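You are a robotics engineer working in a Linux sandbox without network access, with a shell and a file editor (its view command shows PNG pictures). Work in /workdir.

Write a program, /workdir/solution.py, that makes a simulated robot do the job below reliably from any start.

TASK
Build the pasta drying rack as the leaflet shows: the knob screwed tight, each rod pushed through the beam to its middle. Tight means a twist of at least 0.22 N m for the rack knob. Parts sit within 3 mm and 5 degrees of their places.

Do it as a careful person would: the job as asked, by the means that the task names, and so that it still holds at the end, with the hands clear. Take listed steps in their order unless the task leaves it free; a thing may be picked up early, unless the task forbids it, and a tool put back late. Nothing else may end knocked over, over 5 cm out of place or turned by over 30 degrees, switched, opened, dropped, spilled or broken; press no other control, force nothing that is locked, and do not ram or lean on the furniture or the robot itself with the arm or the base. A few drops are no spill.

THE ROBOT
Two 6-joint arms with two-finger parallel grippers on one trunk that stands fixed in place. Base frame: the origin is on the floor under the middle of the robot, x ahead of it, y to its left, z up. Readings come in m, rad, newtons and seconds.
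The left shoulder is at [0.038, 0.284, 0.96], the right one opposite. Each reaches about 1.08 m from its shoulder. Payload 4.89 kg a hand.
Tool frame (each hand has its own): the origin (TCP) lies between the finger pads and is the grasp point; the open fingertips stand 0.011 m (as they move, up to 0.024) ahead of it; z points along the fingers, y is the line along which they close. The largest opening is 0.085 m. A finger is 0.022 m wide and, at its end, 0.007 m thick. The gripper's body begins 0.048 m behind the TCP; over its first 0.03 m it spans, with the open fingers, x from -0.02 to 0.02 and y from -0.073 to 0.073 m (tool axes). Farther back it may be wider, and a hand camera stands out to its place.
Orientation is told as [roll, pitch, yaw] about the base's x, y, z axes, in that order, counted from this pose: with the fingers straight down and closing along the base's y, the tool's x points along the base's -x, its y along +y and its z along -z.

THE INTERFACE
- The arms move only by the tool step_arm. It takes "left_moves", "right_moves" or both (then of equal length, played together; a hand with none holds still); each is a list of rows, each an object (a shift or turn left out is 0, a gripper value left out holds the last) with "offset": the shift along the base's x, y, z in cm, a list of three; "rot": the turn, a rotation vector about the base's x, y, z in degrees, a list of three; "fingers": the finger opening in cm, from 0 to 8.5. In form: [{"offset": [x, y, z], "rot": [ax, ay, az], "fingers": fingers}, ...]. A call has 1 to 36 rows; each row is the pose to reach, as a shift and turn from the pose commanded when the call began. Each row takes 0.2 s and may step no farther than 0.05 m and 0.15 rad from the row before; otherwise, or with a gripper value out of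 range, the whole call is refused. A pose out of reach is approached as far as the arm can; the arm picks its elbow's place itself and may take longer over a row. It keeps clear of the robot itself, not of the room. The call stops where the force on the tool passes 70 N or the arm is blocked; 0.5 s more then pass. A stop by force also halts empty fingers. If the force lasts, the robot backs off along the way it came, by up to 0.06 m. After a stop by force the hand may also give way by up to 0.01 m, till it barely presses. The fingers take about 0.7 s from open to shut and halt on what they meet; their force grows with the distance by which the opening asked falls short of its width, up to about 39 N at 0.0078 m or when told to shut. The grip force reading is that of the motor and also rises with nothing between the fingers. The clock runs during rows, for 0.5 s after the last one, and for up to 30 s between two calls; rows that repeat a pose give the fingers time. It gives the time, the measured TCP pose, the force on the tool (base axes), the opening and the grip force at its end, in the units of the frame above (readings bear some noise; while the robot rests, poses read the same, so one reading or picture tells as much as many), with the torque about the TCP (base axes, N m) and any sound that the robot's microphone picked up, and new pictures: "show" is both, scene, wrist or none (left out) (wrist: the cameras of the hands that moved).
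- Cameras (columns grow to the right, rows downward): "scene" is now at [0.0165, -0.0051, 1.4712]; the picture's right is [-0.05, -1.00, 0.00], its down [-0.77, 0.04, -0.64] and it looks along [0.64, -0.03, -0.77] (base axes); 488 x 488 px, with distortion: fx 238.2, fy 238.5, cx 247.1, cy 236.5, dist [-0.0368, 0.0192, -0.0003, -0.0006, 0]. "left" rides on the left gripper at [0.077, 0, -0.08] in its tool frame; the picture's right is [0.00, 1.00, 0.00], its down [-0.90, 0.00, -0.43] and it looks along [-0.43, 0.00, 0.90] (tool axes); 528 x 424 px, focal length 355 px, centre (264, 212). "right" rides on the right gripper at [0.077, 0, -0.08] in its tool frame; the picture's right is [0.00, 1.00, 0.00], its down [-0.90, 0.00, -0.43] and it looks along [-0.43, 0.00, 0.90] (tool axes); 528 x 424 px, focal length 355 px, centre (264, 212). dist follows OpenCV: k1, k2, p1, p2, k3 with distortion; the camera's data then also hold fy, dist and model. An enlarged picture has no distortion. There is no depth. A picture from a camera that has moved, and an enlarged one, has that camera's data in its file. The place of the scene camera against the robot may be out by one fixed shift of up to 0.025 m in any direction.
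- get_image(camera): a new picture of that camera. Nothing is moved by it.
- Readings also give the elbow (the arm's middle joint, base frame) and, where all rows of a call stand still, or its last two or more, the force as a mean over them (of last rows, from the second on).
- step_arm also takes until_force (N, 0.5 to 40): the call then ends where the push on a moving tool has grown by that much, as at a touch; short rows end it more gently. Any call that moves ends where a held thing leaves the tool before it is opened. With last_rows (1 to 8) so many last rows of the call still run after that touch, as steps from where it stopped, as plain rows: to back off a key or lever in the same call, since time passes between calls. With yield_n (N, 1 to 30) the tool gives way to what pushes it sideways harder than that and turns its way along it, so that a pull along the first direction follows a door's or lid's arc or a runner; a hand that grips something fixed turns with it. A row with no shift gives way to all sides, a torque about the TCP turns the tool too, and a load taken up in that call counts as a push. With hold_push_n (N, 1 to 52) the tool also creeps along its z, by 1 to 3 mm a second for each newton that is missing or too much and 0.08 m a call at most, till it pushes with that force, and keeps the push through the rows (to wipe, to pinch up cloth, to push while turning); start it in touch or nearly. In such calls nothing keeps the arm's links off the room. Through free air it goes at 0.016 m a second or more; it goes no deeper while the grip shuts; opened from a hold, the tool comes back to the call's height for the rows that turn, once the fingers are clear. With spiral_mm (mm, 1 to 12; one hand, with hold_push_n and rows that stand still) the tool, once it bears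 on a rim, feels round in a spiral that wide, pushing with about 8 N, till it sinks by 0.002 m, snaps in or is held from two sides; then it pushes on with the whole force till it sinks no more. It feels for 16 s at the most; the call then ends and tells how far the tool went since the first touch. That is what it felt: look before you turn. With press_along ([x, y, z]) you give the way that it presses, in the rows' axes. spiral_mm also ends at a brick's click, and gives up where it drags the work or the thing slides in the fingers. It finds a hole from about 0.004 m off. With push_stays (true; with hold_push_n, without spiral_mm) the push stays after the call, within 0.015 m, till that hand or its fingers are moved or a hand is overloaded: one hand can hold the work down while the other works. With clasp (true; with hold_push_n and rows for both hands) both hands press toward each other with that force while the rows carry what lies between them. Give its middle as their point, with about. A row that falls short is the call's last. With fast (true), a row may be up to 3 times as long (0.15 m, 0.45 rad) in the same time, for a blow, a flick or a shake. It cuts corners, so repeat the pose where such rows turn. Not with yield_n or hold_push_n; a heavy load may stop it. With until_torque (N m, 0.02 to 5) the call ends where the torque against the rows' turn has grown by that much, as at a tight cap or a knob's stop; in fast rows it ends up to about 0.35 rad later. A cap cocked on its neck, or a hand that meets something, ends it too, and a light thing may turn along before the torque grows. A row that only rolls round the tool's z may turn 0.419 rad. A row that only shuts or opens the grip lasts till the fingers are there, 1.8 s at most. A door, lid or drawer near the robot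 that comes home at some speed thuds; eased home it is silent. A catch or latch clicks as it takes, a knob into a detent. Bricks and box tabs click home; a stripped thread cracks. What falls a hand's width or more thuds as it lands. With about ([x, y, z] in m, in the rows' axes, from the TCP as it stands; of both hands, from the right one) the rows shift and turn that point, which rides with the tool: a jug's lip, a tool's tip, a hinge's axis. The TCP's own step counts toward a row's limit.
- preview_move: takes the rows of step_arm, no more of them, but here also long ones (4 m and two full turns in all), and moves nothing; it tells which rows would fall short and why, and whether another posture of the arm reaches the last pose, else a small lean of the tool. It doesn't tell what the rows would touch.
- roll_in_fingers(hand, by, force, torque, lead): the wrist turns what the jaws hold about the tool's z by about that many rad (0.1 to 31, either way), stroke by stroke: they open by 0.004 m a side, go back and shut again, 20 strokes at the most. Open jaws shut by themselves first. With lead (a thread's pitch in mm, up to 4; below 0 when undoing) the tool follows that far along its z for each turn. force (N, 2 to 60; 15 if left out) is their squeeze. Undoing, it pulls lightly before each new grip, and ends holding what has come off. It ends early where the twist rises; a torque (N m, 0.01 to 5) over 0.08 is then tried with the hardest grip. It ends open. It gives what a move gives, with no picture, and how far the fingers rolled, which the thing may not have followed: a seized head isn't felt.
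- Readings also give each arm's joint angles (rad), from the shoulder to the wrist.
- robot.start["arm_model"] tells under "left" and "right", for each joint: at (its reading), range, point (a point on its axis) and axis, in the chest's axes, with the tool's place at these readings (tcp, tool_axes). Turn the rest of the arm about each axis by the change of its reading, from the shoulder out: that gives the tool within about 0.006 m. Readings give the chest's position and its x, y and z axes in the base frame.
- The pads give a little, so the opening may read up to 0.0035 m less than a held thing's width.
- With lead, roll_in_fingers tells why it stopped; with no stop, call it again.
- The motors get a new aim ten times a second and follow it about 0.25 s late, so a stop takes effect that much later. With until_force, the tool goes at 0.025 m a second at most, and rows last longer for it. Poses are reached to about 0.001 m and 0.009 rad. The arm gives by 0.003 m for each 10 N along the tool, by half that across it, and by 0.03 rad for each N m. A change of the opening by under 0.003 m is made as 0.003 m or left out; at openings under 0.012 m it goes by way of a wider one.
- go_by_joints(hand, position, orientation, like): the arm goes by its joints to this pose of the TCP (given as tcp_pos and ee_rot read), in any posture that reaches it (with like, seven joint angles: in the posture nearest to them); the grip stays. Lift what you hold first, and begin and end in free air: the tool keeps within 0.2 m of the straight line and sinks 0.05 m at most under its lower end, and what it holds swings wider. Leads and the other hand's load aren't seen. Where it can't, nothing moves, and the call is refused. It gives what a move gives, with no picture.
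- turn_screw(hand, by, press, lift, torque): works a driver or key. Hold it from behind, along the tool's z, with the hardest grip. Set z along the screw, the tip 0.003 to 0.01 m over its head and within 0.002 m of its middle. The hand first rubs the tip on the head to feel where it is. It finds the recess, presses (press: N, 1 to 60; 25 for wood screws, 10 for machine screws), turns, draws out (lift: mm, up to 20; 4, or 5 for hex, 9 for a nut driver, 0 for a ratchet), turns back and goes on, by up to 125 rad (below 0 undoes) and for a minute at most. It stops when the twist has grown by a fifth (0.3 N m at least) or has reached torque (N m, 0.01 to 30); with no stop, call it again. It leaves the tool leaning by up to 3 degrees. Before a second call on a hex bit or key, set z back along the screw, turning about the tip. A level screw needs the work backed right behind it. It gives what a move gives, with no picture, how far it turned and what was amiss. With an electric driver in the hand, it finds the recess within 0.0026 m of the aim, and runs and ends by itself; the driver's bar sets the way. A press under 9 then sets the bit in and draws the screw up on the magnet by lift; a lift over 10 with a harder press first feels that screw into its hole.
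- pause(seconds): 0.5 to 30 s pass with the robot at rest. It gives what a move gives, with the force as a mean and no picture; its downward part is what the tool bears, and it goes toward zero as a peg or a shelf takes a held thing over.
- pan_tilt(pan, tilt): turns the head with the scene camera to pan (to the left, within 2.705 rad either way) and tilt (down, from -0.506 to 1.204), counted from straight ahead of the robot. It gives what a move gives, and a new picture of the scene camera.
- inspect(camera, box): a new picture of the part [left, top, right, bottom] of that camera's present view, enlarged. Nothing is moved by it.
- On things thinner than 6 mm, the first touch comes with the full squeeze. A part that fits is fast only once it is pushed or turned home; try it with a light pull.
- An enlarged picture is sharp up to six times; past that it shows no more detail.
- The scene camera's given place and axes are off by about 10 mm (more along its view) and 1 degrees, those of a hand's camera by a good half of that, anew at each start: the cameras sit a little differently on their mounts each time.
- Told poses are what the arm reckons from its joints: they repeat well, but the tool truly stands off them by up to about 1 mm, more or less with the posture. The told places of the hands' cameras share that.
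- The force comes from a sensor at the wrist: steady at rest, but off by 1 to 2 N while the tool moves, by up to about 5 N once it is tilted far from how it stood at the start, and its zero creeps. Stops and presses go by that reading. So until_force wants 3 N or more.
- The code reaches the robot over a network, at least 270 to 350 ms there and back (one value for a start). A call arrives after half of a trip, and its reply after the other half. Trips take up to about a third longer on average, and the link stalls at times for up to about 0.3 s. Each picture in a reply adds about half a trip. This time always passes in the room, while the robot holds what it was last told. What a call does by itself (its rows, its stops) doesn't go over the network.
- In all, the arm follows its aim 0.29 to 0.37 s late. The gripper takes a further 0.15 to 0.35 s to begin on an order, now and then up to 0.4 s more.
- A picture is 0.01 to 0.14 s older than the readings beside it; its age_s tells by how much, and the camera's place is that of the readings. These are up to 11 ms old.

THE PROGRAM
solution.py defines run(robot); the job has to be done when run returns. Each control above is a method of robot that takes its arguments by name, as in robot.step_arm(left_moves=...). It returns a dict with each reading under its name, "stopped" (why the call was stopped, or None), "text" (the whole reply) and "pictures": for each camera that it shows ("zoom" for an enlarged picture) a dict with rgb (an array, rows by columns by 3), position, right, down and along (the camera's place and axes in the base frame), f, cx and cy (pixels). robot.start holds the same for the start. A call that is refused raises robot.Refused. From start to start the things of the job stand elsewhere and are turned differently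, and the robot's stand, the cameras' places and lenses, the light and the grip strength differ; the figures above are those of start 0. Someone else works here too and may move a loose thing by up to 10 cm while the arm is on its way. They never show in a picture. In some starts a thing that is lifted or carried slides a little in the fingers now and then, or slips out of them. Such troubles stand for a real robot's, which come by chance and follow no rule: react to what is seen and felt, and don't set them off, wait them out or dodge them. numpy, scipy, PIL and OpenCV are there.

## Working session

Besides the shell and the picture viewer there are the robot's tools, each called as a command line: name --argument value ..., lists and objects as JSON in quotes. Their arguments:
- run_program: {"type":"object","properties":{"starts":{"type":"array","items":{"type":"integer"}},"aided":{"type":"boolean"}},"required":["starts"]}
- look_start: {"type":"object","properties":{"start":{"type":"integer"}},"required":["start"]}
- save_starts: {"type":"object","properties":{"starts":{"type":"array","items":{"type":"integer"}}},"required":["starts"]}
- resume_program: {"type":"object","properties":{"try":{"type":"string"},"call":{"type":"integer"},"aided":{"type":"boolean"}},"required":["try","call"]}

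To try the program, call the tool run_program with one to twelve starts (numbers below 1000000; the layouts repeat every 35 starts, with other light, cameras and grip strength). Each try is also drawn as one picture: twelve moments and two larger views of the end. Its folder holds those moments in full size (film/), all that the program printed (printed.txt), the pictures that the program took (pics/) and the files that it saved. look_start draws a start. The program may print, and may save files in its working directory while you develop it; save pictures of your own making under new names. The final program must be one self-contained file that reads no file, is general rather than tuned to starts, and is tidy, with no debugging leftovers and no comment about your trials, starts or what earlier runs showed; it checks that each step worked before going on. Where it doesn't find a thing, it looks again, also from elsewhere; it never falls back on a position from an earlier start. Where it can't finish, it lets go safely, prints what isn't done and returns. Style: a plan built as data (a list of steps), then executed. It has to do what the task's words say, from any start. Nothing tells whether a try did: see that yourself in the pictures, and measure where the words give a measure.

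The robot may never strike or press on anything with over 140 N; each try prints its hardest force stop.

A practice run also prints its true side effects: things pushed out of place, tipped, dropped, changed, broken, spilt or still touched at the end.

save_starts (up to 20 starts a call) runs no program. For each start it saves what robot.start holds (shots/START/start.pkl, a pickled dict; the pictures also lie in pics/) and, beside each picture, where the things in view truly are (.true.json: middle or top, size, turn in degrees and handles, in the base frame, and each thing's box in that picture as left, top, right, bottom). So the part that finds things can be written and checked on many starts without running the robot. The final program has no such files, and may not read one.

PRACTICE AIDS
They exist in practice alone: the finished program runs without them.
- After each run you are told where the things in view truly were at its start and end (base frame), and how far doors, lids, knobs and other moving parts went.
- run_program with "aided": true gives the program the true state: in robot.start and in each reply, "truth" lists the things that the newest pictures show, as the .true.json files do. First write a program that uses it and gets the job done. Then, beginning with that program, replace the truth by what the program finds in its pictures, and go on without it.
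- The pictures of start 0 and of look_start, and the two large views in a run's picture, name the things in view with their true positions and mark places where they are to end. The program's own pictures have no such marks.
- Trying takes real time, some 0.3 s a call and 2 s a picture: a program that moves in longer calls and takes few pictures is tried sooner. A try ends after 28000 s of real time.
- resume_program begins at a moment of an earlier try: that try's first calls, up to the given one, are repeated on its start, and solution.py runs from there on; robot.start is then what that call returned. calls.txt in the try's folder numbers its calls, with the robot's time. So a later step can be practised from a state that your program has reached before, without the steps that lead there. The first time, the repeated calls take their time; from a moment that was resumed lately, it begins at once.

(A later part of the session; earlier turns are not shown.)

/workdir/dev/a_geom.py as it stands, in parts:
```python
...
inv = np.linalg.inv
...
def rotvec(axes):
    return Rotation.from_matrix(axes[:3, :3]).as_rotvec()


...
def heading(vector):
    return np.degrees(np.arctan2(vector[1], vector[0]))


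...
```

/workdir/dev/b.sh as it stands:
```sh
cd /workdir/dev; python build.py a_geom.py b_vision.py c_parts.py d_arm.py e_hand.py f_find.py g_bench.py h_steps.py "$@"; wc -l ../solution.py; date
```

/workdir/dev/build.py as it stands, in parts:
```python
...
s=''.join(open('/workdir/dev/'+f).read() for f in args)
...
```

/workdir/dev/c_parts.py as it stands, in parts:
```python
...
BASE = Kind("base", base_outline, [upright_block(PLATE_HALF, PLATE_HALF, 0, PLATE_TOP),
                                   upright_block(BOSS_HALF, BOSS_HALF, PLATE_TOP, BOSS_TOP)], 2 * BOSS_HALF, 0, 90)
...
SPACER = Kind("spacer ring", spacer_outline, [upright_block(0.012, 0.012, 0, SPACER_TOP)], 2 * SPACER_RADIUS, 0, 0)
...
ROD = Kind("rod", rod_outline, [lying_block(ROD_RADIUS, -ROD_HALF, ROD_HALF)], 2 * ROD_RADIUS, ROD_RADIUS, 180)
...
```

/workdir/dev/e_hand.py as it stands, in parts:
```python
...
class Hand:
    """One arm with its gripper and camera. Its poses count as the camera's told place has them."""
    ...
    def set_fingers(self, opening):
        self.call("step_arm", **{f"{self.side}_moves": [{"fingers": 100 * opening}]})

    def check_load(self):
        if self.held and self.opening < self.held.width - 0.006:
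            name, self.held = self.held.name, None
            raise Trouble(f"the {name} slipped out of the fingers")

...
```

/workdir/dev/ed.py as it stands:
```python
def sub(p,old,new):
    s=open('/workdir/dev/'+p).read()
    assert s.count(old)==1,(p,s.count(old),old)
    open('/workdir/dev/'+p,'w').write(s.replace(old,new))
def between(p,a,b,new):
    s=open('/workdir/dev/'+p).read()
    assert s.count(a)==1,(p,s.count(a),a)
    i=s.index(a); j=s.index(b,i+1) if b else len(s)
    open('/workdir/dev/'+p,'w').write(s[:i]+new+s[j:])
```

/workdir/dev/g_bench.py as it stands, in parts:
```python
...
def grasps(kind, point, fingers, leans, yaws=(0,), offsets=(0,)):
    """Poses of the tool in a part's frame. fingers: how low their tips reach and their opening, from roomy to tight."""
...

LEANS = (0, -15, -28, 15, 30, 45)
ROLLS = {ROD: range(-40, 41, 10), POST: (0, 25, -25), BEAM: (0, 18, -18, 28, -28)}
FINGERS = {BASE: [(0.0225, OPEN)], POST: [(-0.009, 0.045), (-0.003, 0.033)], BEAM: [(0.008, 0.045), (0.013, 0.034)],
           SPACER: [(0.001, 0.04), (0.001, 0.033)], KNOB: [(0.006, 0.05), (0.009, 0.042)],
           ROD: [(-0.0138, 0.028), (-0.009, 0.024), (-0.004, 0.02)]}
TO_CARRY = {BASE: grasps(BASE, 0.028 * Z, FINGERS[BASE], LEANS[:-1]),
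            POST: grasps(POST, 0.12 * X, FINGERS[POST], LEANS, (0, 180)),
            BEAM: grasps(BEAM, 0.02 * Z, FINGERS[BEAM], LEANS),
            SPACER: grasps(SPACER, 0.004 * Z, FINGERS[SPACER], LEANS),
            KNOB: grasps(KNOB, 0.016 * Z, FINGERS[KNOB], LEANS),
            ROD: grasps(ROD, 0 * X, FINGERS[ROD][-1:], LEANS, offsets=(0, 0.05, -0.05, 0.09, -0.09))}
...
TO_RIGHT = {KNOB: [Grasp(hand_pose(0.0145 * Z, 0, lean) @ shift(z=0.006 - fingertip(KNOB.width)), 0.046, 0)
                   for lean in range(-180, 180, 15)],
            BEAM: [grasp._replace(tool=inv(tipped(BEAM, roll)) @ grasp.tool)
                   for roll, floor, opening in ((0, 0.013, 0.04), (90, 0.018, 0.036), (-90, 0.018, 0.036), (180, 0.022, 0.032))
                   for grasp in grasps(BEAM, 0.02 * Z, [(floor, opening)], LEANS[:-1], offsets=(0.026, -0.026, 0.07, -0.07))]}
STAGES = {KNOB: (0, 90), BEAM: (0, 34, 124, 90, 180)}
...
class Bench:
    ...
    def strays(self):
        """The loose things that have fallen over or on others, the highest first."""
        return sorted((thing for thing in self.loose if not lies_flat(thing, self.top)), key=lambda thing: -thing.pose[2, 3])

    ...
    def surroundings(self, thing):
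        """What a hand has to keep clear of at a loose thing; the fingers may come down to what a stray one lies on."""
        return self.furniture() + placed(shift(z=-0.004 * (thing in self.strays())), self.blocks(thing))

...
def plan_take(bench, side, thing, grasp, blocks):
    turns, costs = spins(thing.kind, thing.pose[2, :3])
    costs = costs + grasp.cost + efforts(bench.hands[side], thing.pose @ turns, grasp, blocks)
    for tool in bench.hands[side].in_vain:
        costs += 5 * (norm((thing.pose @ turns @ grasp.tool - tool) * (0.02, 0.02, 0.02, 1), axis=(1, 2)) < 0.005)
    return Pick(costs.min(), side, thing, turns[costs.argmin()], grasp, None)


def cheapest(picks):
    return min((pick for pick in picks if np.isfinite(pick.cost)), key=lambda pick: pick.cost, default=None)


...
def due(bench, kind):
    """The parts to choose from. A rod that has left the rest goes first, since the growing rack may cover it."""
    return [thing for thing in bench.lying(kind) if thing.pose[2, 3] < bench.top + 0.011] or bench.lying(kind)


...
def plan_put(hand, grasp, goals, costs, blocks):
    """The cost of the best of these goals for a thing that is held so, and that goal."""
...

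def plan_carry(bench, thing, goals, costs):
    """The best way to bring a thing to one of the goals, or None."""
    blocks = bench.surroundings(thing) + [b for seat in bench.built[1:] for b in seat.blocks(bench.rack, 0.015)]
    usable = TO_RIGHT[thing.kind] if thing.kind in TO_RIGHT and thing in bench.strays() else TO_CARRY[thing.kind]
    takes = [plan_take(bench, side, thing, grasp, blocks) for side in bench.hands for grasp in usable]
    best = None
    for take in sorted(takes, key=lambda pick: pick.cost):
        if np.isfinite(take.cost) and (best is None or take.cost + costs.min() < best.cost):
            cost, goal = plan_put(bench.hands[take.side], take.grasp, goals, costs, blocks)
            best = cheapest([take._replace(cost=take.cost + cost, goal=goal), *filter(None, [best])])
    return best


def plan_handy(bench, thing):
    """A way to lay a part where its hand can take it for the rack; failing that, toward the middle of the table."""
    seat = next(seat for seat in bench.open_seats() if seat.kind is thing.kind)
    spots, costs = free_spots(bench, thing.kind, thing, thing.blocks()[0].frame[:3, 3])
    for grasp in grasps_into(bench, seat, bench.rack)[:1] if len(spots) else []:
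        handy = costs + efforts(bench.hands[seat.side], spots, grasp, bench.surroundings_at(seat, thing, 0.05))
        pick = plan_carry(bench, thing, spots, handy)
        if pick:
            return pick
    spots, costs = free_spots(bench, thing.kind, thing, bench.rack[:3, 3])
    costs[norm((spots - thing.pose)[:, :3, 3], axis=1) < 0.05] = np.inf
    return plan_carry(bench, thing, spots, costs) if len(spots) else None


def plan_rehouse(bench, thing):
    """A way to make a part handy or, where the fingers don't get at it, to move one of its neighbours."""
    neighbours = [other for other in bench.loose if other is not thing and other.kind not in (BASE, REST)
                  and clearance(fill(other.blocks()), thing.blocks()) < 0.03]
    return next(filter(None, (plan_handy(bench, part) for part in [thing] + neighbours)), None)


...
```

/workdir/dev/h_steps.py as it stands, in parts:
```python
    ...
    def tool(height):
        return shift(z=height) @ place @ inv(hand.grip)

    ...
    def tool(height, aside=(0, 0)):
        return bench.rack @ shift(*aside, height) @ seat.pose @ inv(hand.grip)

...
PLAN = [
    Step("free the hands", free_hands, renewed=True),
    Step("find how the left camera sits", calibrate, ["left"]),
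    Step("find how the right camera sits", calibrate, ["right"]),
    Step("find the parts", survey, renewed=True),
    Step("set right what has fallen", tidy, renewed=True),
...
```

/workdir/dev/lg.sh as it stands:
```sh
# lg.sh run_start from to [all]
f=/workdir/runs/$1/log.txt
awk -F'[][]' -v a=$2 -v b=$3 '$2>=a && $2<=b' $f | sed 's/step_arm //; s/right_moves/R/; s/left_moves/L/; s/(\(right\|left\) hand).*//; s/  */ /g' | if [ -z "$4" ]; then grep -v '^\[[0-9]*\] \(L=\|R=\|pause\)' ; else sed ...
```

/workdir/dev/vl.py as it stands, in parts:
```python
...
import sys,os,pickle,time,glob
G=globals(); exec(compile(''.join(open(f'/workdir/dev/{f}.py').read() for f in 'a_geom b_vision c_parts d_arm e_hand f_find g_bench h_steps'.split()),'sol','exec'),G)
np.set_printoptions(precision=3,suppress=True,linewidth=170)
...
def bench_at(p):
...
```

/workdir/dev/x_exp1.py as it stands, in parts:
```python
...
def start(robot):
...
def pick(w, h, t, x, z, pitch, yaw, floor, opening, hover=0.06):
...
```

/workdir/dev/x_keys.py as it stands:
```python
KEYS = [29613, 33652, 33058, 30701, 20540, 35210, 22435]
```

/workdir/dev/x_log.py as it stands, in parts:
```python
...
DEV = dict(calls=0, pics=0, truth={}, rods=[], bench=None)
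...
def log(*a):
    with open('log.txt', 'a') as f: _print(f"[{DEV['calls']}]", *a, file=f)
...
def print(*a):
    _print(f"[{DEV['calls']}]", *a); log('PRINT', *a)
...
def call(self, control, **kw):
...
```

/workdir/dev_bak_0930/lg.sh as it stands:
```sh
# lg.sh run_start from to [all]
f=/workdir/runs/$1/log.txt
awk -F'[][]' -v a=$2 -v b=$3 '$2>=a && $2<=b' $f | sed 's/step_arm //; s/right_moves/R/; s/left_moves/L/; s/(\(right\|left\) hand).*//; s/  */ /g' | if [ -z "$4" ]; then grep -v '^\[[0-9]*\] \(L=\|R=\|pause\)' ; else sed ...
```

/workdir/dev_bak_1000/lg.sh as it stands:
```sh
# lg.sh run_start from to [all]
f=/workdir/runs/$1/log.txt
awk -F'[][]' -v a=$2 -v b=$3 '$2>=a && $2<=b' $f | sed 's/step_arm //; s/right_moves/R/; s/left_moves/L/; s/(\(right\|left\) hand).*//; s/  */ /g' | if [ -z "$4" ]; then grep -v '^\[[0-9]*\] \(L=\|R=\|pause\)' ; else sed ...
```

```bash
cd /workdir/dev && export OMP_NUM_THREADS=1 OPENBLAS_NUM_THREADS=1 && cat > /tmp/e4.py <<'EOF'
import sys; sys.path.insert(0,'/workdir/dev')
from ed import *
sub('g_bench.py','LEANS = (0, -15, -28, 15, 30, 45)','LEANS = (0, -15, -28, 15, 30, 45, 60)')
sub('g_bench.py','FINGERS[BASE], LEANS[:-1])','FINGERS[BASE], LEANS[:5])')
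sub('g_bench.py','[(floor, opening)], LEANS[:-1],','[(floor, opening)], LEANS[:5],')
sub('g_bench.py','SPACER: grasps(SPACER, 0.004 * Z, FINGERS[SPACER], LEANS)','SPACER: grasps(SPACER, 0.011 * Z, FINGERS[SPACER], LEANS)')
between('g_bench.py','def plan_carry(bench','def plan_handy','''def plan_carry(bench, thing, goals, costs):
    """The best way to bring a thing to one of the goals, or None. The hand keeps well off the rack where it can."""
    roomy, tight = (bench.surroundings(thing) + [b for seat in bench.built[1:] for b in seat.blocks(bench.rack, berth)]
                    for berth in (0.015, 0.004))
    usable = TO_RIGHT[thing.kind] if thing.kind in TO_RIGHT and thing in bench.strays() else TO_CARRY[thing.kind]
    for blocks in [roomy, tight][:len(bench.built) or 1]:
        takes, best = [plan_take(bench, side, thing, grasp, blocks) for side in bench.hands for grasp in usable], None
        for take in sorted(takes, key=lambda pick: pick.cost):
            if np.isfinite(take.cost) and (best is None or take.cost + costs.min() < best.cost):
                cost, goal = plan_put(bench.hands[take.side], take.grasp, goals, costs, roomy)
                best = cheapest([take._replace(cost=take.cost + cost, goal=goal), *filter(None, [best])])
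        if best:
            return best
    return None


''')
EOF
python /tmp/e4.py; cat > t_r3.py <<'EOF'
from vl import *
b=bench_at('024_start54/ck254.pkl')
p=plan_rehouse(b,due(b,ROD)[0]); print(p and (p.cost,p.side,p.grasp.tool[:3,3],p.goal[:3,3],heading(p.goal[:,0])))
EOF
python t_r3.py
cat > x_drop.py <<'EOF'


# ---- dev: the harness opens the fingers on purpose during some carries, to exercise the recovery
def run(robot, _run2=run):
    key = int(abs(robot.start['left_tcp_pos'][0] * 1e4 + robot.start['right_tcp_pos'][1] * 1e5))
    rng = np.random.default_rng(key + SALT)
    names = ['base', 'post', 'beam', 'spacer ring', 'knob', 'rod']
    todo = list(rng.choice(names, NDROPS, replace=False, p=np.array(WEIGHTS) / sum(WEIGHTS)))
    rod_turn = int(rng.integers(0, 3))
    log('DROPS', todo, rod_turn)
    play, travel = Hand.play, Hand.travel
    def travel2(self, goal, blocks, opening=None):
        b = DEV['bench']
        if not (self.held and self.held.name in todo and not DEV.get('busy') and (self.held is not ROD or len(b.built) >= 5 + rod_turn)):
            return travel(self, goal, blocks, opening)
        todo.remove(self.held.name)
        got, aim = [], self.aim
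        Hand.play = lambda s, tools, opening=None, **o: got.extend(tools)
        try: travel(self, goal, blocks, opening)
        finally: Hand.play = play
        self.aim = aim
        n = int(np.clip(rng.uniform(0.15, 1.15) * len(got), 4, len(got)))
        tools = (got + [got[-1]] * 3)[:n]
        if len(tools) > 26: self.play(tools[:-20]); tools = tools[-20:]
        way = [t @ inv(self.offset) for t in tools]
        rows = [{"offset": (100 * (to[:3, 3] - self.aim[:3, 3])).tolist(), "rot": np.degrees(rotvec(to @ inv(self.aim))).tolist()} for to in way]
        rows[-4]['fingers'] = 100 * (self.held.width + 0.006)
        self.call('step_arm', **{self.side + '_moves': rows})
        self.aim = self.told
        log('TOSS', self.held.name, 'from', np.round(self.tool[:3, 3], 3))
        self.set_fingers(0)
        self.check_load()
        return travel(self, goal, blocks, opening)
    Hand.travel = travel2
    del PLAN[[s.title for s in PLAN].index('tighten the knob') + (rod_turn + 2 if 'rod' in todo else 0):-1]
    _run2(robot)
EOF
echo 'SALT, NDROPS, WEIGHTS = 0, 3, (0.5, 1, 2, 1.5, 2, 1)' > x_keys.py; sh b.sh x_log.py x_drop.py x_keys.py; python dry.py 0 1 2 2>&1 | tail
```

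```text
(np.float64(8.62388996584379), 'right', array([0.078, 0.   , 0.016]), array([0.95 , 0.   , 0.744]), np.float64(-105.00000000000001))
2226 ../solution.py
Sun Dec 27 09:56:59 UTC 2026
0 t828 pics89 cpu7 elbow0.51 site (0.76 0.06 -45) beam:l0>(0.83 0.30 0) post:l0>(0.97 0.39 165) knob:l0>(0.92 0.21 0) base:l0>(0.76 0.06 -45) r32 r33 r32 r33 r32 r33 r32 r33 r32!24 r33 r33!24 r33
1 t882 pics92 cpu9 elbow0.34 site (0.80 0.11 -55) beam:l0>(0.86 0.33 0) post:l0>(0.71 -0.27 89) knob:l0>(0.86 0.42 0) spac:l0>(0.77 0.42 0) base:r14>(0.81 0.10 35) r32 r33 r32 r33 r32 r33 r32 r33 r32!24 r33 r32!24
2 t895 pics89 cpu8 elbow0.43 site (0.82 0.15 -45) beam:l0>(0.89 0.33 -29) post:l0>(0.99 0.36 150) knob:l0>(0.74 -0.12 0) base:r27>(0.82 0.15 45) r32 r33 r32 r33 r32 r33 r32 r33 r32!24 r33 r32!24 r33
```

run_program --starts '[0,2,3,7,9,12]' --aided true

```text
start 0: the program ran to its end; ended at 965 s after 327 calls; force stops 0; side effects: none; picture: runs/025_start0/film.png
truly, at the start (base frame, m): pasta rack base middle [0.76, -0.092, 0.758], turned -21.0 degrees; rack post middle [0.839, 0.074, 0.752], turned -92.0 degrees; rack beam middle [0.704, 0.268, 0.755], turned 105.0 degrees; spacer ring middle [0.847, 0.205, 0.744], turned -158.0 degrees; drying rod middle [0.841, -0.351, 0.757], turned -25.0 degrees; drying rod middle [0.878, -0.368, 0.757], turned -25.0 degrees; drying rod middle [0.914, -0.385, 0.757], turned -25.0 degrees; drying rod middle [0.95, -0.402, 0.757], turned -25.0 degrees; drying rod middle [0.986, -0.419, 0.757], turned -25.0 degrees; drying rod middle [1.022, -0.436, 0.757], turned -25.0 degrees; rack knob middle [0.796, 0.165, 0.753], turned -165.0 degrees
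truly, at the end (base frame, m): pasta rack base middle [0.766, 0.024, 0.758], turned -39.0 degrees; rack post middle [0.766, 0.024, 0.884], turned -130.0 degrees; rack beam middle [0.767, 0.024, 0.99], turned 140.0 degrees; spacer ring middle [0.767, 0.024, 1.009], turned -168.0 degrees; drying rod middle [0.841, -0.351, 0.757], turned -25.0 degrees; drying rod middle [0.798, -0.001, 0.991], turned -40.0 degrees; drying rod middle [0.737, 0.05, 0.991], turned -40.0 degrees; drying rod middle [0.949, -0.402, 0.757], turned -25.0 degrees; drying rod middle [0.985, -0.419, 0.757], turned -25.0 degrees; drying rod middle [1.022, -0.436, 0.757], turned -25.0 degrees; rack knob middle [0.766, 0.024, 1.027], turned 164.0 degrees
[38] clear the site: the beam slipped out of the fingers
[56] set right what has fallen: the fingers missed the beam
[104] set the base on the site: the base slipped out of the fingers
[269] push the second inner rod to its middle: the rod slipped out of the fingers
[327] The rack is built.

start 2: the program did not end by itself; ended at 139 s after 54 calls; force stops 0; side effects: none; picture: runs/025_start2/film.png
truly, at the start (base frame, m): pasta rack base middle [0.983, -0.13, 0.758], turned -90.0 degrees; rack post middle [0.894, 0.067, 0.752], turned -92.0 degrees; rack beam middle [0.858, 0.117, 0.755], turned -2.0 degrees; spacer ring middle [0.8, -0.125, 0.744], turned 141.0 degrees; drying rod middle [0.741, -0.384, 0.757], turned -6.0 degrees; drying rod middle [0.781, -0.389, 0.757], turned -6.0 degrees; drying rod middle [0.82, -0.393, 0.757], turned -6.0 degrees; drying rod middle [0.86, -0.397, 0.757], turned -6.0 degrees; drying rod middle [0.9, -0.402, 0.757], turned -6.0 degrees; drying rod middle [0.94, -0.406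, 0.757], turned -6.0 degrees; rack knob middle [0.805, 0.179, 0.753], turned -167.0 degrees; rod rest middle [0.841, -0.395, 0.748], turned -96.0 degrees
truly, at the end (base frame, m): pasta rack base middle [0.983, -0.13, 0.758], turned -90.0 degrees; rack post middle [0.894, 0.067, 0.752], turned -92.0 degrees; rack beam middle [0.916, 0.239, 0.755], turned -15.0 degrees; spacer ring middle [0.8, -0.125, 0.744], turned 141.0 degrees; drying rod middle [0.741, -0.384, 0.757], turned -6.0 degrees; drying rod middle [0.781, -0.389, 0.757], turned -6.0 degrees; drying rod middle [0.82, -0.393, 0.757], turned -6.0 degrees; drying rod middle [0.86, -0.397, 0.757], turned -6.0 degrees; drying rod middle [0.9, -0.402, 0.757], turned -6.0 degrees; drying rod middle [0.94, -0.406, 0.757], turned -6.0 degrees; rack knob middle [0.805, 0.179, 0.753], turned -167.0 degrees; lid middle [1.34, 0.39, 0.866], turned -102.0 degrees
[42] clear the site: the beam slipped out of the fingers

start 3: the program ran to its end; ended at 801 s after 259 calls; force stops 0; side effects: none; picture: runs/025_start3/film.png
truly, at the start (base frame, m): pasta rack base middle [0.821, -0.024, 0.758], turned 85.0 degrees; rack post middle [0.912, 0.132, 0.752], turned -79.0 degrees; rack beam middle [0.791, 0.391, 0.755], turned -5.0 degrees; spacer ring middle [0.905, 0.303, 0.744], turned -42.0 degrees; drying rod middle [0.751, -0.354, 0.757], turned 0.0 degrees; drying rod middle [0.791, -0.354, 0.757], turned 0.0 degrees; drying rod middle [0.831, -0.355, 0.757], turned 0.0 degrees; drying rod middle [0.871, -0.355, 0.757], turned 0.0 degrees; drying rod middle [0.911, -0.355, 0.757], turned 0.0 degrees; drying rod middle [0.951, -0.355, 0.757], turned 0.0 degrees; rack knob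 middle [0.794, 0.214, 0.753], turned -133.0 degrees; rod rest middle [0.851, -0.355, 0.748], turned -90.0 degrees
truly, at the end (base frame, m): pasta rack base middle [0.777, 0.039, 0.758], turned 121.0 degrees; rack post middle [0.777, 0.039, 0.884], turned -148.0 degrees; rack beam middle [0.777, 0.039, 0.99], turned -58.0 degrees; spacer ring middle [0.777, 0.038, 1.009], turned -71.0 degrees; drying rod middle [0.751, -0.354, 0.757], turned 0.0 degrees; drying rod middle [0.791, -0.354, 0.757], turned 0.0 degrees; drying rod middle [0.831, -0.355, 0.757], turned 0.0 degrees; drying rod middle [0.871, -0.355, 0.757], turned 0.0 degrees; drying rod middle [0.911, -0.355, 0.757], turned 0.0 degrees; drying rod middle [0.951, -0.355, 0.757], turned 0.0 degrees; rack knob middle [0.777, 0.039, 1.027], turned -173.0 degrees
[40] clear the site: it can't be worked out (list index out of range)
[66] clear the site: the knob slipped out of the fingers
[157] set the base on the site: the base slipped out of the fingers
[259] The rack is built.

start 7: the program did not end by itself; ended at 150 s after 54 calls; force stops 0; side effects: none; picture: runs/025_start7/film.png
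truly, at the start (base frame, m): pasta rack base middle [0.857, -0.112, 0.758], turned 65.0 degrees; rack post middle [0.967, 0.046, 0.752], turned -90.0 degrees; rack beam middle [1.027, 0.238, 0.755], turned 80.0 degrees; spacer ring middle [0.842, 0.264, 0.744], turned -118.0 degrees; drying rod middle [0.723, -0.416, 0.757], turned -1.0 degrees; drying rod middle [0.763, -0.416, 0.757], turned -1.0 degrees; drying rod middle [0.803, -0.417, 0.757], turned -1.0 degrees; drying rod middle [0.843, -0.417, 0.757], turned -1.0 degrees; drying rod middle [0.883, -0.418, 0.757], turned -1.0 degrees; drying rod middle [0.923, -0.418, 0.757], turned -1.0 degrees; rack knob middle [0.744, 0.151, 0.753], turned -148.0 degrees; rod rest middle [0.824, -0.417, 0.748], turned -91.0 degrees
truly, at the end (base frame, m): pasta rack base middle [0.857, -0.112, 0.758], turned 65.0 degrees; rack post middle [0.957, 0.238, 0.752], turned -23.0 degrees; rack beam middle [1.027, 0.238, 0.755], turned 80.0 degrees; spacer ring middle [0.842, 0.264, 0.744], turned -118.0 degrees; drying rod middle [0.723, -0.416, 0.757], turned -1.0 degrees; drying rod middle [0.763, -0.416, 0.757], turned -1.0 degrees; drying rod middle [0.803, -0.417, 0.757], turned -1.0 degrees; drying rod middle [0.843, -0.417, 0.757], turned -1.0 degrees; drying rod middle [0.883, -0.418, 0.757], turned -1.0 degrees; drying rod middle [0.923, -0.418, 0.757], turned -1.0 degrees; rack knob middle [0.744, 0.151, 0.753], turned -148.0 degrees
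[41] clear the site: the post slipped out of the fingers

start 9: the program did not end by itself; ended at 115 s after 50 calls; force stops 0; side effects: none; picture: runs/025_start9/film.png
truly, at the start (base frame, m): pasta rack base middle [0.778, -0.047, 0.758], turned 70.0 degrees; rack post middle [0.832, 0.109, 0.752], turned -93.0 degrees; rack beam middle [0.837, 0.164, 0.755], turned 0.0 degrees; spacer ring middle [0.907, 0.36, 0.744], turned 21.0 degrees; drying rod middle [0.693, -0.322, 0.757], turned 4.0 degrees; drying rod middle [0.733, -0.319, 0.757], turned 4.0 degrees; drying rod middle [0.773, -0.317, 0.757], turned 4.0 degrees; drying rod middle [0.813, -0.314, 0.757], turned 4.0 degrees; drying rod middle [0.853, -0.312, 0.757], turned 4.0 degrees; drying rod middle [0.893, -0.309, 0.757], turned 4.0 degrees; rack knob middle [0.76, 0.335, 0.753], turned -28.0 degrees; rod rest middle [0.793, -0.315, 0.748], turned -86.0 degrees
truly, at the end (base frame, m): pasta rack base middle [0.778, -0.047, 0.758], turned 70.0 degrees; rack post middle [0.832, 0.109, 0.752], turned -93.0 degrees; rack beam middle [0.828, 0.152, 0.753], turned -5.0 degrees; spacer ring middle [0.907, 0.36, 0.744], turned 21.0 degrees; drying rod middle [0.693, -0.322, 0.757], turned 4.0 degrees; drying rod middle [0.733, -0.319, 0.757], turned 4.0 degrees; drying rod middle [0.773, -0.317, 0.757], turned 4.0 degrees; drying rod middle [0.813, -0.314, 0.757], turned 4.0 degrees; drying rod middle [0.853, -0.312, 0.757], turned 4.0 degrees; drying rod middle [0.893, -0.309, 0.757], turned 4.0 degrees; rack knob middle [0.76, 0.335, 0.753], turned -28.0 degrees
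[38] clear the site: the beam slipped out of the fingers

start 12: the program ran to its end; ended at 1651 s after 526 calls; force stops 0; side effects: none; picture: runs/025_start12/film.png
truly, at the start (base frame, m): pasta rack base middle [0.906, -0.021, 0.758], turned -1.0 degrees; rack post middle [0.889, 0.133, 0.752], turned -91.0 degrees; rack beam middle [0.652, 0.047, 0.755], turned -92.0 degrees; spacer ring middle [0.92, 0.334, 0.744], turned 100.0 degrees; drying rod middle [0.733, -0.397, 0.757], turned 16.0 degrees; drying rod middle [0.772, -0.385, 0.757], turned 16.0 degrees; drying rod middle [0.81, -0.374, 0.757], turned 16.0 degrees; drying rod middle [0.849, -0.363, 0.757], turned 16.0 degrees; drying rod middle [0.887, -0.352, 0.757], turned 16.0 degrees; drying rod middle [0.925, -0.34, 0.757], turned 16.0 degrees; rack knob middle [0.668, 0.264, 0.753], turned 4.0 degrees; rod rest middle [0.83, -0.368, 0.748], turned -74.0 degrees
truly, at the end (base frame, m): pasta rack base middle [0.76, 0.06, 0.758], turned 45.0 degrees; rack post middle [0.76, 0.06, 0.884], turned -135.0 degrees; rack beam middle [0.76, 0.06, 0.99], turned -46.0 degrees; spacer ring middle [0.76, 0.06, 1.009], turned 137.0 degrees; drying rod middle [0.733, -0.397, 0.757], turned 16.0 degrees; drying rod middle [0.788, 0.032, 0.991], turned 135.0 degrees; drying rod middle [0.81, -0.374, 0.757], turned 16.0 degrees; drying rod middle [0.846, -0.362, 0.76], turned -156.0 degrees; drying rod middle [0.887, -0.351, 0.757], turned -164.0 degrees; drying rod middle [0.926, -0.34, 0.757], turned -164.0 degrees; rack knob middle [0.76, 0.06, 1.027], turned 176.0 degrees
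[126] put the spacer ring on the stud: the spacer ring slipped out of the fingers
[172] screw the knob on: the knob slipped out of the fingers
[228] find the parts: not to be found: knob
[284] find the parts: not to be found: knob
[367] screw the knob on: the fingers missed the knob
[449] push the first inner rod to its middle: the rod slipped out of the fingers
[526] The rack is built.
```

```bash
cd /workdir/dev; for s in 2 7 9; do tail -n 12 ../runs/025_start$s/printed.txt; done; echo; W=220 sh lg.sh 025_start2 36 60;  W=220 sh lg.sh 025_start3 28 160
```

```text
[42] clear the site: the beam slipped out of the fingers
[41] clear the site: the post slipped out of the fingers
[38] clear the site: the beam slipped out of the fingers

[39] TRUE rack beam [0.858, 0.117, 0.815] -2.0 0
[40] fit f040_004_regard_beam S 1.00 W 1.00 76 moved mm [-0.2 -0. -0. ] deg [ 0. 0.4 -0.3]
[41] TRUE rack beam [0.916, 0.239, 0.755] -15.0 0
[41] TOSS beam from [0.927 0.285 0.953]
[42] PRINT clear the site: the beam slipped out of the fingers
[42] STEP free the hands t 106.5
[42] STEP find the parts t 106.5
[50] stock top 0.7396 missing ['beam'] base [ 0.982 -0.13 0.74 ] 0; rod rest [ 0.839 -0.395 0.74 ] 83; post [0.757 0.073 0.752] -1; rod [ 0.821 -0.393 0.757] 83; rod [ 0.901 -0.402 0.757] 83; rod [ 0.781 -0.389 0.757] 83
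[29] TRUE leaflet [1.195, -0.12, 0.873] -87.0 0
[31] fit f031_001_locate_moved S 0.99 W 0.99 276 moved mm [-1.8 -2.1 1.3] deg [ 0. 0. -0.1] at [ 0.8206 -0.0245 0.7387] 84.7
[31] STEP choose a site for the rack t 74.6
[31] STEP clear the site t 74.6
[33] take post left cost 3.2 opening 0.045 spin mm [0. 0. 0.] deg [0. 0. 0.] goal mm [973.1 126.9 750.7] deg [ 0. 0. 135.]
[35] fit f035_002_locate_moved S 0.97 W 0.98 298 moved mm [ 2.7 1.2 -0. ] deg [ 0. 0. -0.2] at [0.7755 0.1077 0.7506] 10.8
[36] TRUE rack post [0.827, 0.122, 0.752] -79.0 90
[37] TRUE rack post [0.824, 0.122, 0.752] -79.0 90
[38] TRUE rack post [0.825, 0.116, 0.752] -79.0 90
[39] TRUE rack post [0.826, 0.116, 0.811] -79.0 90
[40] fit f040_004_regard_post S 0.85 W 0.90 93 moved mm [ 6. 0.2 -0.3] deg [-0. 0.4 0.1]
[40] PRINT clear the site: it can't be worked out (list index out of range)
[40] STEP free the hands t 99.2
[42] fit f042_006_regard_post S 0.85 W 0.90 94 moved mm [ 6. 0. -0.] deg [-0. 0. -0.]
[43] TRUE rack post [0.837, 0.117, 0.802] -79.0 90
[44] fit f044_008_regard_post S 0.87 W 0.93 93 moved mm [ 0. -0. -0.] deg [ 0. 0.1 -0. ]
[45] TRUE rack post [0.837, 0.117, 0.763] -79.0 89
[46] TRUE rack post [0.837, 0.117, 0.752] -79.0 90
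[48] STEP find the parts t 113.0
[57] stock top 0.7387 missing [] base [ 0.821 -0.025 0.739] 84; rod rest [ 0.847 -0.355 0.739] 89; beam [0.789 0.393 0.739] 175; rod [ 0.83 -0.355 0.756] 89; rod [ 0.87 -0.356 0.756] 89; rod [ 0.789 -0.355 0.756] 89; rod
[57] STEP set right what has fallen t 135.9
[57] STEP choose a site for the rack t 135.9
[57] STEP clear the site t 135.9
[57] take knob left cost 0.6 opening 0.05 spin mm [0. 0. 0.] deg [0. 0. 0.] goal mm [710. 300. 738.7] deg [0. 0. 0.]
[59] fit f059_009_locate_moved S 0.99 W 0.98 112 moved mm [ 0.4 -1.4 1.2] deg [0. 0. 0.] at [0.7926 0.2158 0.7399] 0.0
[63] TRUE rack knob [0.794, 0.214, 0.813] -133.0 0
[64] fit f064_011_regard_knob S 0.91 W 0.89 101 moved mm [-0.3 -0. -0.3] deg [-0.1 0.3 0. ]
[65] TRUE rack knob [0.773, 0.28, 0.754] 117.0 180
[65] TOSS knob from [0.709 0.3 0.818]
[66] PRINT clear the site: the knob slipped out of the fingers
[66] STEP free the hands t 156.4
[66] STEP find the parts t 156.4
[74] stock top 0.7387 missing ['knob'] base [ 0.821 -0.025 0.739] 84; rod rest [ 0.847 -0.355 0.739] 89; beam [0.789 0.393 0.739] 175; rod [ 0.83 -0.355 0.756] 89; rod [ 0.87 -0.356 0.756] 89; rod [ 0.789 -0.355 0.756] 8
[78] examine f078_012_examine_knob at [0.77 0.28 0.752] 0 -> ('mid', array([0.7717, 0.2819, 0.7528]), 'x', array([-1. , -0.02, -0. ]), 'z', array([ 0., 0., -1.]), 'flat', np.False_)
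[78] STEP set right what has fallen t 184.6
[78] take knob left cost 6.0 opening 0.046 spin mm [0. 0. 0.] deg [0. 0. 0.] goal mm [746.8 281.7 754.7] deg [ 46.7 -80.9 46.7]
[80] fit f080_013_locate_moved S 0.84 W 0.86 187 moved mm [-0.1 0.3 -0.1] deg [ 0. 0. -0.] at [0.7718 0.2816 0.7662] -179.0
[84] TRUE rack knob [0.772, 0.28, 0.814] 117.0 180
[85] fit f085_025_regard_knob S 0.78 W 0.79 147 moved mm [-0.2 0. -1.1] deg [ 0.8 0.6 -0. ]
[86] TRUE rack knob [0.742, 0.269, 0.803] 150.0 90
[87] fit f087_037_regard_knob S 0.80 W 0.81 147 moved mm [-0.1 0. 0.1] deg [-0. 0. -0.]
[88] TRUE rack knob [0.74, 0.269, 0.767] 150.0 90
[89] TRUE rack knob [0.74, 0.269, 0.759] 150.0 90
[90] TRUE rack knob [0.74, 0.269, 0.757] 150.0 90
[99] stock top 0.7387 missing ['post', 'knob'] base [ 0.821 -0.025 0.739] 84; rod rest [ 0.847 -0.355 0.739] 89; beam [0.789 0.393 0.739] 175; rod [ 0.83 -0.355 0.756] 89; rod [ 0.87 -0.356 0.756] 89; rod [ 0.789 -0.355 
[105] examine f105_038_examine_post at [0.813 0.114 0.751] 11 -> ('mid', array([0.8212, 0.1137, 0.7511]), 'x', array([ 0.98, 0.19, -0. ]), 'z', array([0. , 0.01, 1. ]), 'flat', np.True_)
[111] examine f111_039_examine_knob at [0.738 0.272 0.752] 0 -> ('mid', array([0.739 , 0.2704, 0.7565]), 'x', array([ 0.05, -0.03, -1. ]), 'z', array([-0.5 , -0.87, 0. ]), 'flat', np.False_)
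[111] take knob left cost 0.6 opening 0.046 spin mm [0. 0. 0.] deg [ 0. 0. 15.] goal mm [740. 270. 738.7] deg [0. 0. 0.]
[113] fit f113_040_locate_moved S 0.97 W 0.96 158 moved mm [0.2 0.2 0.2] deg [ 0. 0. -0.1] at [0.7461 0.2821 0.7566] -32.2
[118] TRUE rack knob [0.74, 0.269, 0.818] 150.0 90
[119] fit f119_042_regard_knob S 0.87 W 0.88 125 moved mm [ 0.4 0.1 -0.1] deg [-0. 0.6 0. ]
[120] TRUE rack knob [0.74, 0.272, 0.803] -141.0 0
[121] fit f121_044_regard_knob S 0.92 W 0.93 124 moved mm [-0. 0. 0.] deg [ 0. 0. -0.]
[122] TRUE rack knob [0.741, 0.268, 0.765] -140.0 1
[123] TRUE rack knob [0.741, 0.268, 0.754] -141.0 0
[133] stock top 0.7387 missing [] base [ 0.821 -0.025 0.739] 84; rod rest [ 0.847 -0.355 0.739] 89; beam [0.789 0.393 0.739] 175; rod [ 0.83 -0.355 0.756] 89; rod [ 0.87 -0.356 0.756] 89; rod [ 0.789 -0.355 0.756] 89; ro
[133] STEP choose a site for the rack t 354.9
[133] STEP clear the site t 354.9
[133] take post left cost 3.0 opening 0.045 spin mm [0. 0. 0.] deg [0. 0. 0.] goal mm [973.1 126.9 750.7] deg [ 0. 0. 135.]
[135] fit f135_045_locate_moved S 0.99 W 1.00 290 moved mm [-5.7 2.1 -0.1] deg [0. 0. 0.] at [0.6999 0.0918 0.7506] 11.2
[139] TRUE rack post [0.836, 0.117, 0.812] -79.0 90
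[140] fit f140_047_regard_post S 0.95 W 0.94 92 moved mm [ 0. -0. -0.9] deg [ 0. 0.2 -0. ]
[141] TRUE rack post [0.876, 0.226, 0.801] 45.0 90
[142] fit f142_049_regard_post S 1.00 W 1.00 90 moved mm [-0. -0. -0.3] deg [ 0. -0. -0.]
[143] TRUE rack post [0.876, 0.223, 0.762] 45.0 90
[144] TRUE rack post [0.876, 0.223, 0.752] 45.0 90
[146] STEP set the base on the site t 384.2
[147] take base right cost 0.2 opening 0.085 spin mm [0. 0. 0.] deg [ -0. -0. -90.] goal mm [760. 60. 738.7] deg [ 0. 0. 45.]
[150] fit f150_050_locate_moved S 1.00 W 0.99 275 moved mm [ 0.1 -0.2 -0.1] deg [0. 0. 0.1] at [ 0.8207 -0.0245 0.7385] 84.8
[154] TRUE pasta rack base [0.821, -0.024, 0.817] 85.0 0
[155] fit f155_052_regard_base S 0.95 W 0.95 138 moved mm [-0.1 0. -0.1] deg [-0.1 -0.1 -0. ]
[156] TRUE pasta rack base [0.777, 0.039, 0.758] 121.0 0
[156] TOSS base from [0.76 0.06 0.828]
[157] PRINT set the base on the site: the base slipped out of the fingers
[157] STEP free the hands t 413.0
[157] STEP find the parts t 413.0
```

```bash
cd /workdir/dev; for s in 2 7 9; do tail -n 3 ../runs/025_start$s/log.txt | cut -c1-200; tail -n 2 ../runs/025_start$s/calls.txt | cut -c1-200; ls ../runs/025_start$s | tr '\n' ' '; done; echo; W=200 sh lg.sh 025_start0 36 125
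```

```text
[50] stock top 0.7396 missing ['beam'] base [ 0.982 -0.13   0.74 ] 0; rod rest [ 0.839 -0.395  0.74 ] 83; post [0.757 0.073 0.752] -1; rod [ 0.821 -0.393  0.757] 83; rod [ 0.901 -0.402  0.757] 83; rod
[51]     step_arm left_moves=12 t 133.3 at [0.8808 0.2101 0.9281] F [-0.8 -0.4  0.3] M [ 0.07 -0.08  0.  ] o 0.0853 0.1 
[53]     step_arm left_moves=17 t 138.2 at [0.8944 0.3649 0.8829] F [-3.6 -1.  -1.8] M [-0.09 -0.41  0.41] o 0.0853 0.0 
53 138.2 s step_arm
54 138.6 s get_image
calls.txt ck000.pkl ck010.pkl ck020.pkl ck027.pkl ck031.pkl ck042.pkl f031_001_locate_moved.jpg f035_002_locate_moved.jpg f040_004_regard_beam.jpg film film.png log.txt pics printed.txt solution.py v022.pkl v025.pkl v027.pkl v031.pkl v035.pkl v040.pkl v045.pkl v048.pkl v050.pkl v052.pkl v054.pkl [50]     step_arm left_moves=16 t 136.3 at [0.8885 0.2185 0.855 ] F [0.5 0.6 0. ] M [-0.09  0.05 -0.06] o 0.0848 0.1 
[52]     step_arm left_moves=26 t 143.0 at [0.8789 0.2776 0.9053] F [ 1.2  0.7 -1.9] M [-0.15  0.05 -0.1 ] o 0.0848 0.0 
[53]     step_arm left_moves=1 t 144.1 at [0.8789 0.2778 0.9053] F [ 1.3  0.8 -2. ] M [-0.16  0.06 -0.11] o 0.0848 0.0 
53 144.1 s step_arm
54 149.7 s get_image
calls.txt ck000.pkl ck010.pkl ck020.pkl ck027.pkl ck030.pkl ck041.pkl f030_001_locate_moved.jpg f034_002_locate_moved.jpg f039_004_regard_post.jpg film film.png log.txt pics printed.txt solution.py v022.pkl v025.pkl v027.pkl v030.pkl v034.pkl v039.pkl v044.pkl v047.pkl v049.pkl v051.pkl v054.pkl [46] stock top 0.7390 missing ['beam'] base [ 0.78  -0.048  0.739] 70; rod rest [ 0.79  -0.313  0.739] 93; post [0.694 0.117 0.751] -2; rod [ 0.812 -0.312  0.756] 93; rod [ 0.852 -0.309  0.756] 93; ro
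[47]     step_arm left_moves=11 t 108.7 at [0.7584 0.0976 0.9097] F [ 1.1 -0.5  0.3] M [0.   0.14 0.08] o 0.0852 0.0 
[49]     step_arm left_moves=20 t 114.1 at [0.8068 0.1956 0.9266] F [ 0.1 -0.2 -0.3] M [ 0.03 -0.01  0.  ] o 0.0852 0.1 
49 114.1 s step_arm
50 114.4 s get_image
calls.txt ck000.pkl ck010.pkl ck020.pkl ck027.pkl ck029.pkl ck038.pkl f029_001_locate_moved.jpg f031_002_locate_moved.jpg f036_004_regard_beam.jpg film film.png log.txt pics printed.txt solution.py v022.pkl v025.pkl v027.pkl v029.pkl v031.pkl v036.pkl v041.pkl v044.pkl v046.pkl v048.pkl v050.pkl 
[36] fit f036_004_regard_beam S 1.00 W 1.00 90 moved mm [ 0.3 -0.1 -0.3] deg [ 0. 0.2 -0.1]
[37] TRUE rack beam [0.768, 0.279, 0.76] 136.0 2
[37] TOSS beam from [0.795 0.289 0.826]
[38] PRINT clear the site: the beam slipped out of the fingers
[38] STEP free the hands t 83.1
[38] STEP find the parts t 83.1
[46] stock top 0.7393 missing ['beam'] base [ 0.76 -0.092 0.739] 69; rod rest [ 0.928 -0.395 0.739] 64; post [0.699 0.078 0.751] -1; rod [ 0.878 -0.371 0.756] 64; rod [ 0.914 -0.388 0.756] 64; rod [ 0
[50] examine f050_005_examine_beam at [0.769 0.283 0.754] 138 -> ('mid', array([0.7684, 0.2798, 0.76 ]), 'x', array([-0.72, 0.69, -0.04]), 'z', array([-0.03, 0.02, 1. ]), 'flat', np.False_)
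[50] STEP set right what has fallen t 113.4
[50] take beam left cost 2.1 opening 0.04 spin mm [0. 0. 0.] deg [ 0. 0. 180.] goal mm [830. 300. 739.3] deg [0. 0. 0.]
[52] fit f052_006_locate_moved S 1.00 W 1.00 164 moved mm [ 0.1 -0.4 0.6] deg [ 0. 0. -0.] at [0.769 0.2798 0.7456] 136.3
[53] TRUE rack beam [0.745, 0.37, 0.755] 141.0 0
[56] PRINT set right what has fallen: the fingers missed the beam
[56] STEP free the hands t 154.6
[57] STEP find the parts t 157.1
[65] stock top 0.7393 missing ['beam'] base [ 0.76 -0.092 0.739] 69; rod rest [ 0.928 -0.395 0.739] 64; post [0.699 0.078 0.751] -1; rod [ 0.878 -0.371 0.756] 64; rod [ 0.914 -0.388 0.756] 64; rod [ 0
[69] examine f069_007_examine_beam at [0.744 0.37 0.754] 141 -> ('mid', array([0.7445, 0.3705, 0.7546]), 'x', array([-0.78, 0.63, 0. ]), 'z', array([-0., -0., 1.]), 'flat', np.True_)
[69] STEP set right what has fallen t 187.8
[69] STEP choose a site for the rack t 187.8
[69] STEP clear the site t 187.8
[69] take post left cost 2.6 opening 0.045 spin mm [0. 0. 0.] deg [0. 0. 0.] goal mm [920. 122.5 751.3] deg [ 0. 0. 90.]
[71] fit f071_008_locate_moved S 0.98 W 0.98 302 moved mm [2.2 1.4 0.2] deg [ 0. 0. -0.1] at [0.7016 0.0794 0.7515] -1.7
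[75] TRUE rack post [0.839, 0.075, 0.812] -92.0 90
[76] fit f076_010_regard_post S 1.00 W 1.00 105 moved mm [ 0. 0.1 -0.4] deg [-0. 0. -0.1]
[77] TRUE rack post [0.922, 0.261, 0.802] 0.0 90
[77] TRUE stoneware jar [1.29, 0.39, 0.801] -102.0 0
[77] TRUE lid [1.29, 0.39, 0.866] -102.0 0
[78] fit f078_012_regard_post S 0.91 W 0.90 104 moved mm [ 0.1 -0.1 -0.7] deg [ 0. 0.3 -0. ]
[79] TRUE rack post [0.919, 0.259, 0.763] 0.0 90
[80] TRUE rack post [0.92, 0.26, 0.752] 0.0 90
[82] take knob left cost 1.6 opening 0.05 spin mm [0. 0. 0.] deg [ 0. 0. -15.] goal mm [830. 420. 739.3] deg [0. 0. 0.]
[84] fit f084_013_locate_moved S 0.98 W 0.97 112 moved mm [0.8 0.8 1.2] deg [0. 0. 0.] at [0.7956 0.1663 0.7405] 0.0
[88] TRUE rack knob [0.796, 0.165, 0.813] -165.0 0
[89] fit f089_015_regard_knob S 0.92 W 0.88 103 moved mm [ 0.2 -0. 0. ] deg [ 0.2 0.1 -0. ]
[90] TRUE rack knob [0.831, 0.42, 0.802] -150.0 0
[91] fit f091_017_regard_knob S 0.97 W 0.94 103 moved mm [-0. -0. 0.] deg [ 0. 0.1 -0. ]
[92] TRUE rack knob [0.829, 0.419, 0.763] -150.0 0
[93] TRUE rack knob [0.83, 0.419, 0.754] -150.0 0
[95] STEP set the base on the site t 264.0
[95] take base left cost 0.2 opening 0.085 spin mm [0. 0. 0.] deg [ -0. -0. -90.] goal mm [760. 60. 739.3] deg [ 0. 0. -45.]
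[97] fit f097_018_locate_moved S 1.00 W 0.99 235 moved mm [ 0.2 -0.1 0.2] deg [0. 0. 0.1] at [ 0.7603 -0.0914 0.7395] 69.5
[101] TRUE pasta rack base [0.76, -0.092, 0.817] -21.0 0
[102] fit f102_020_regard_base S 0.95 W 0.96 133 moved mm [-0.3 0. -0.3] deg [ 0.3 -0.1 -0. ]
[103] TRUE pasta rack base [0.766, 0.023, 0.758] -39.0 0
[103] TOSS base from [0.759 0.061 0.83 ]
[104] PRINT set the base on the site: the base slipped out of the fingers
[104] STEP free the hands t 282.9
[104] STEP find the parts t 282.9
[112] stock top 0.7393 missing ['base'] rod rest [ 0.928 -0.395 0.739] 64; rod [ 0.878 -0.371 0.756] 64; rod [ 0.914 -0.388 0.756] 64; rod [ 0.95 -0.405 0.756] 64; rod [ 0.987 -0.422 0.756] 64; rod [ 
[117] examine f117_021_examine_base at [0.765 0.024 0.749] 51 -> ('mid', array([0.7666, 0.022 , 0.7496]), 'x', array([ 0.63, 0.77, -0. ]), 'z', array([-0., 0., 1.]), 'flat', np.True_)
[117] STEP set right what has fallen t 322.0
[117] STEP choose a site for the rack t 322.0
[117] STEP clear the site t 322.0
[117] STEP set the base on the site t 322.0
[117] STEP lay the parts ready t 322.0
[117] STEP stand the post in the socket t 322.0
[117] take post left cost 2.2 opening 0.045 spin mm [0. 0. 0.] deg [0. 0. 0.] goal False
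[120] fit f120_022_locate_moved S 1.00 W 1.00 202 moved mm [-1.8 -0.3 -0.1] deg [0. 0. 0.1] at [0.9203 0.1207 0.7513] 90.1
[124] TRUE rack post [0.919, 0.259, 0.812] 0.0 90
[125] fit f125_024_regard_post S 1.00 W 1.00 86 moved mm [-0.2 0.1 0.5] deg [-0.1 0.2 0.1]
```

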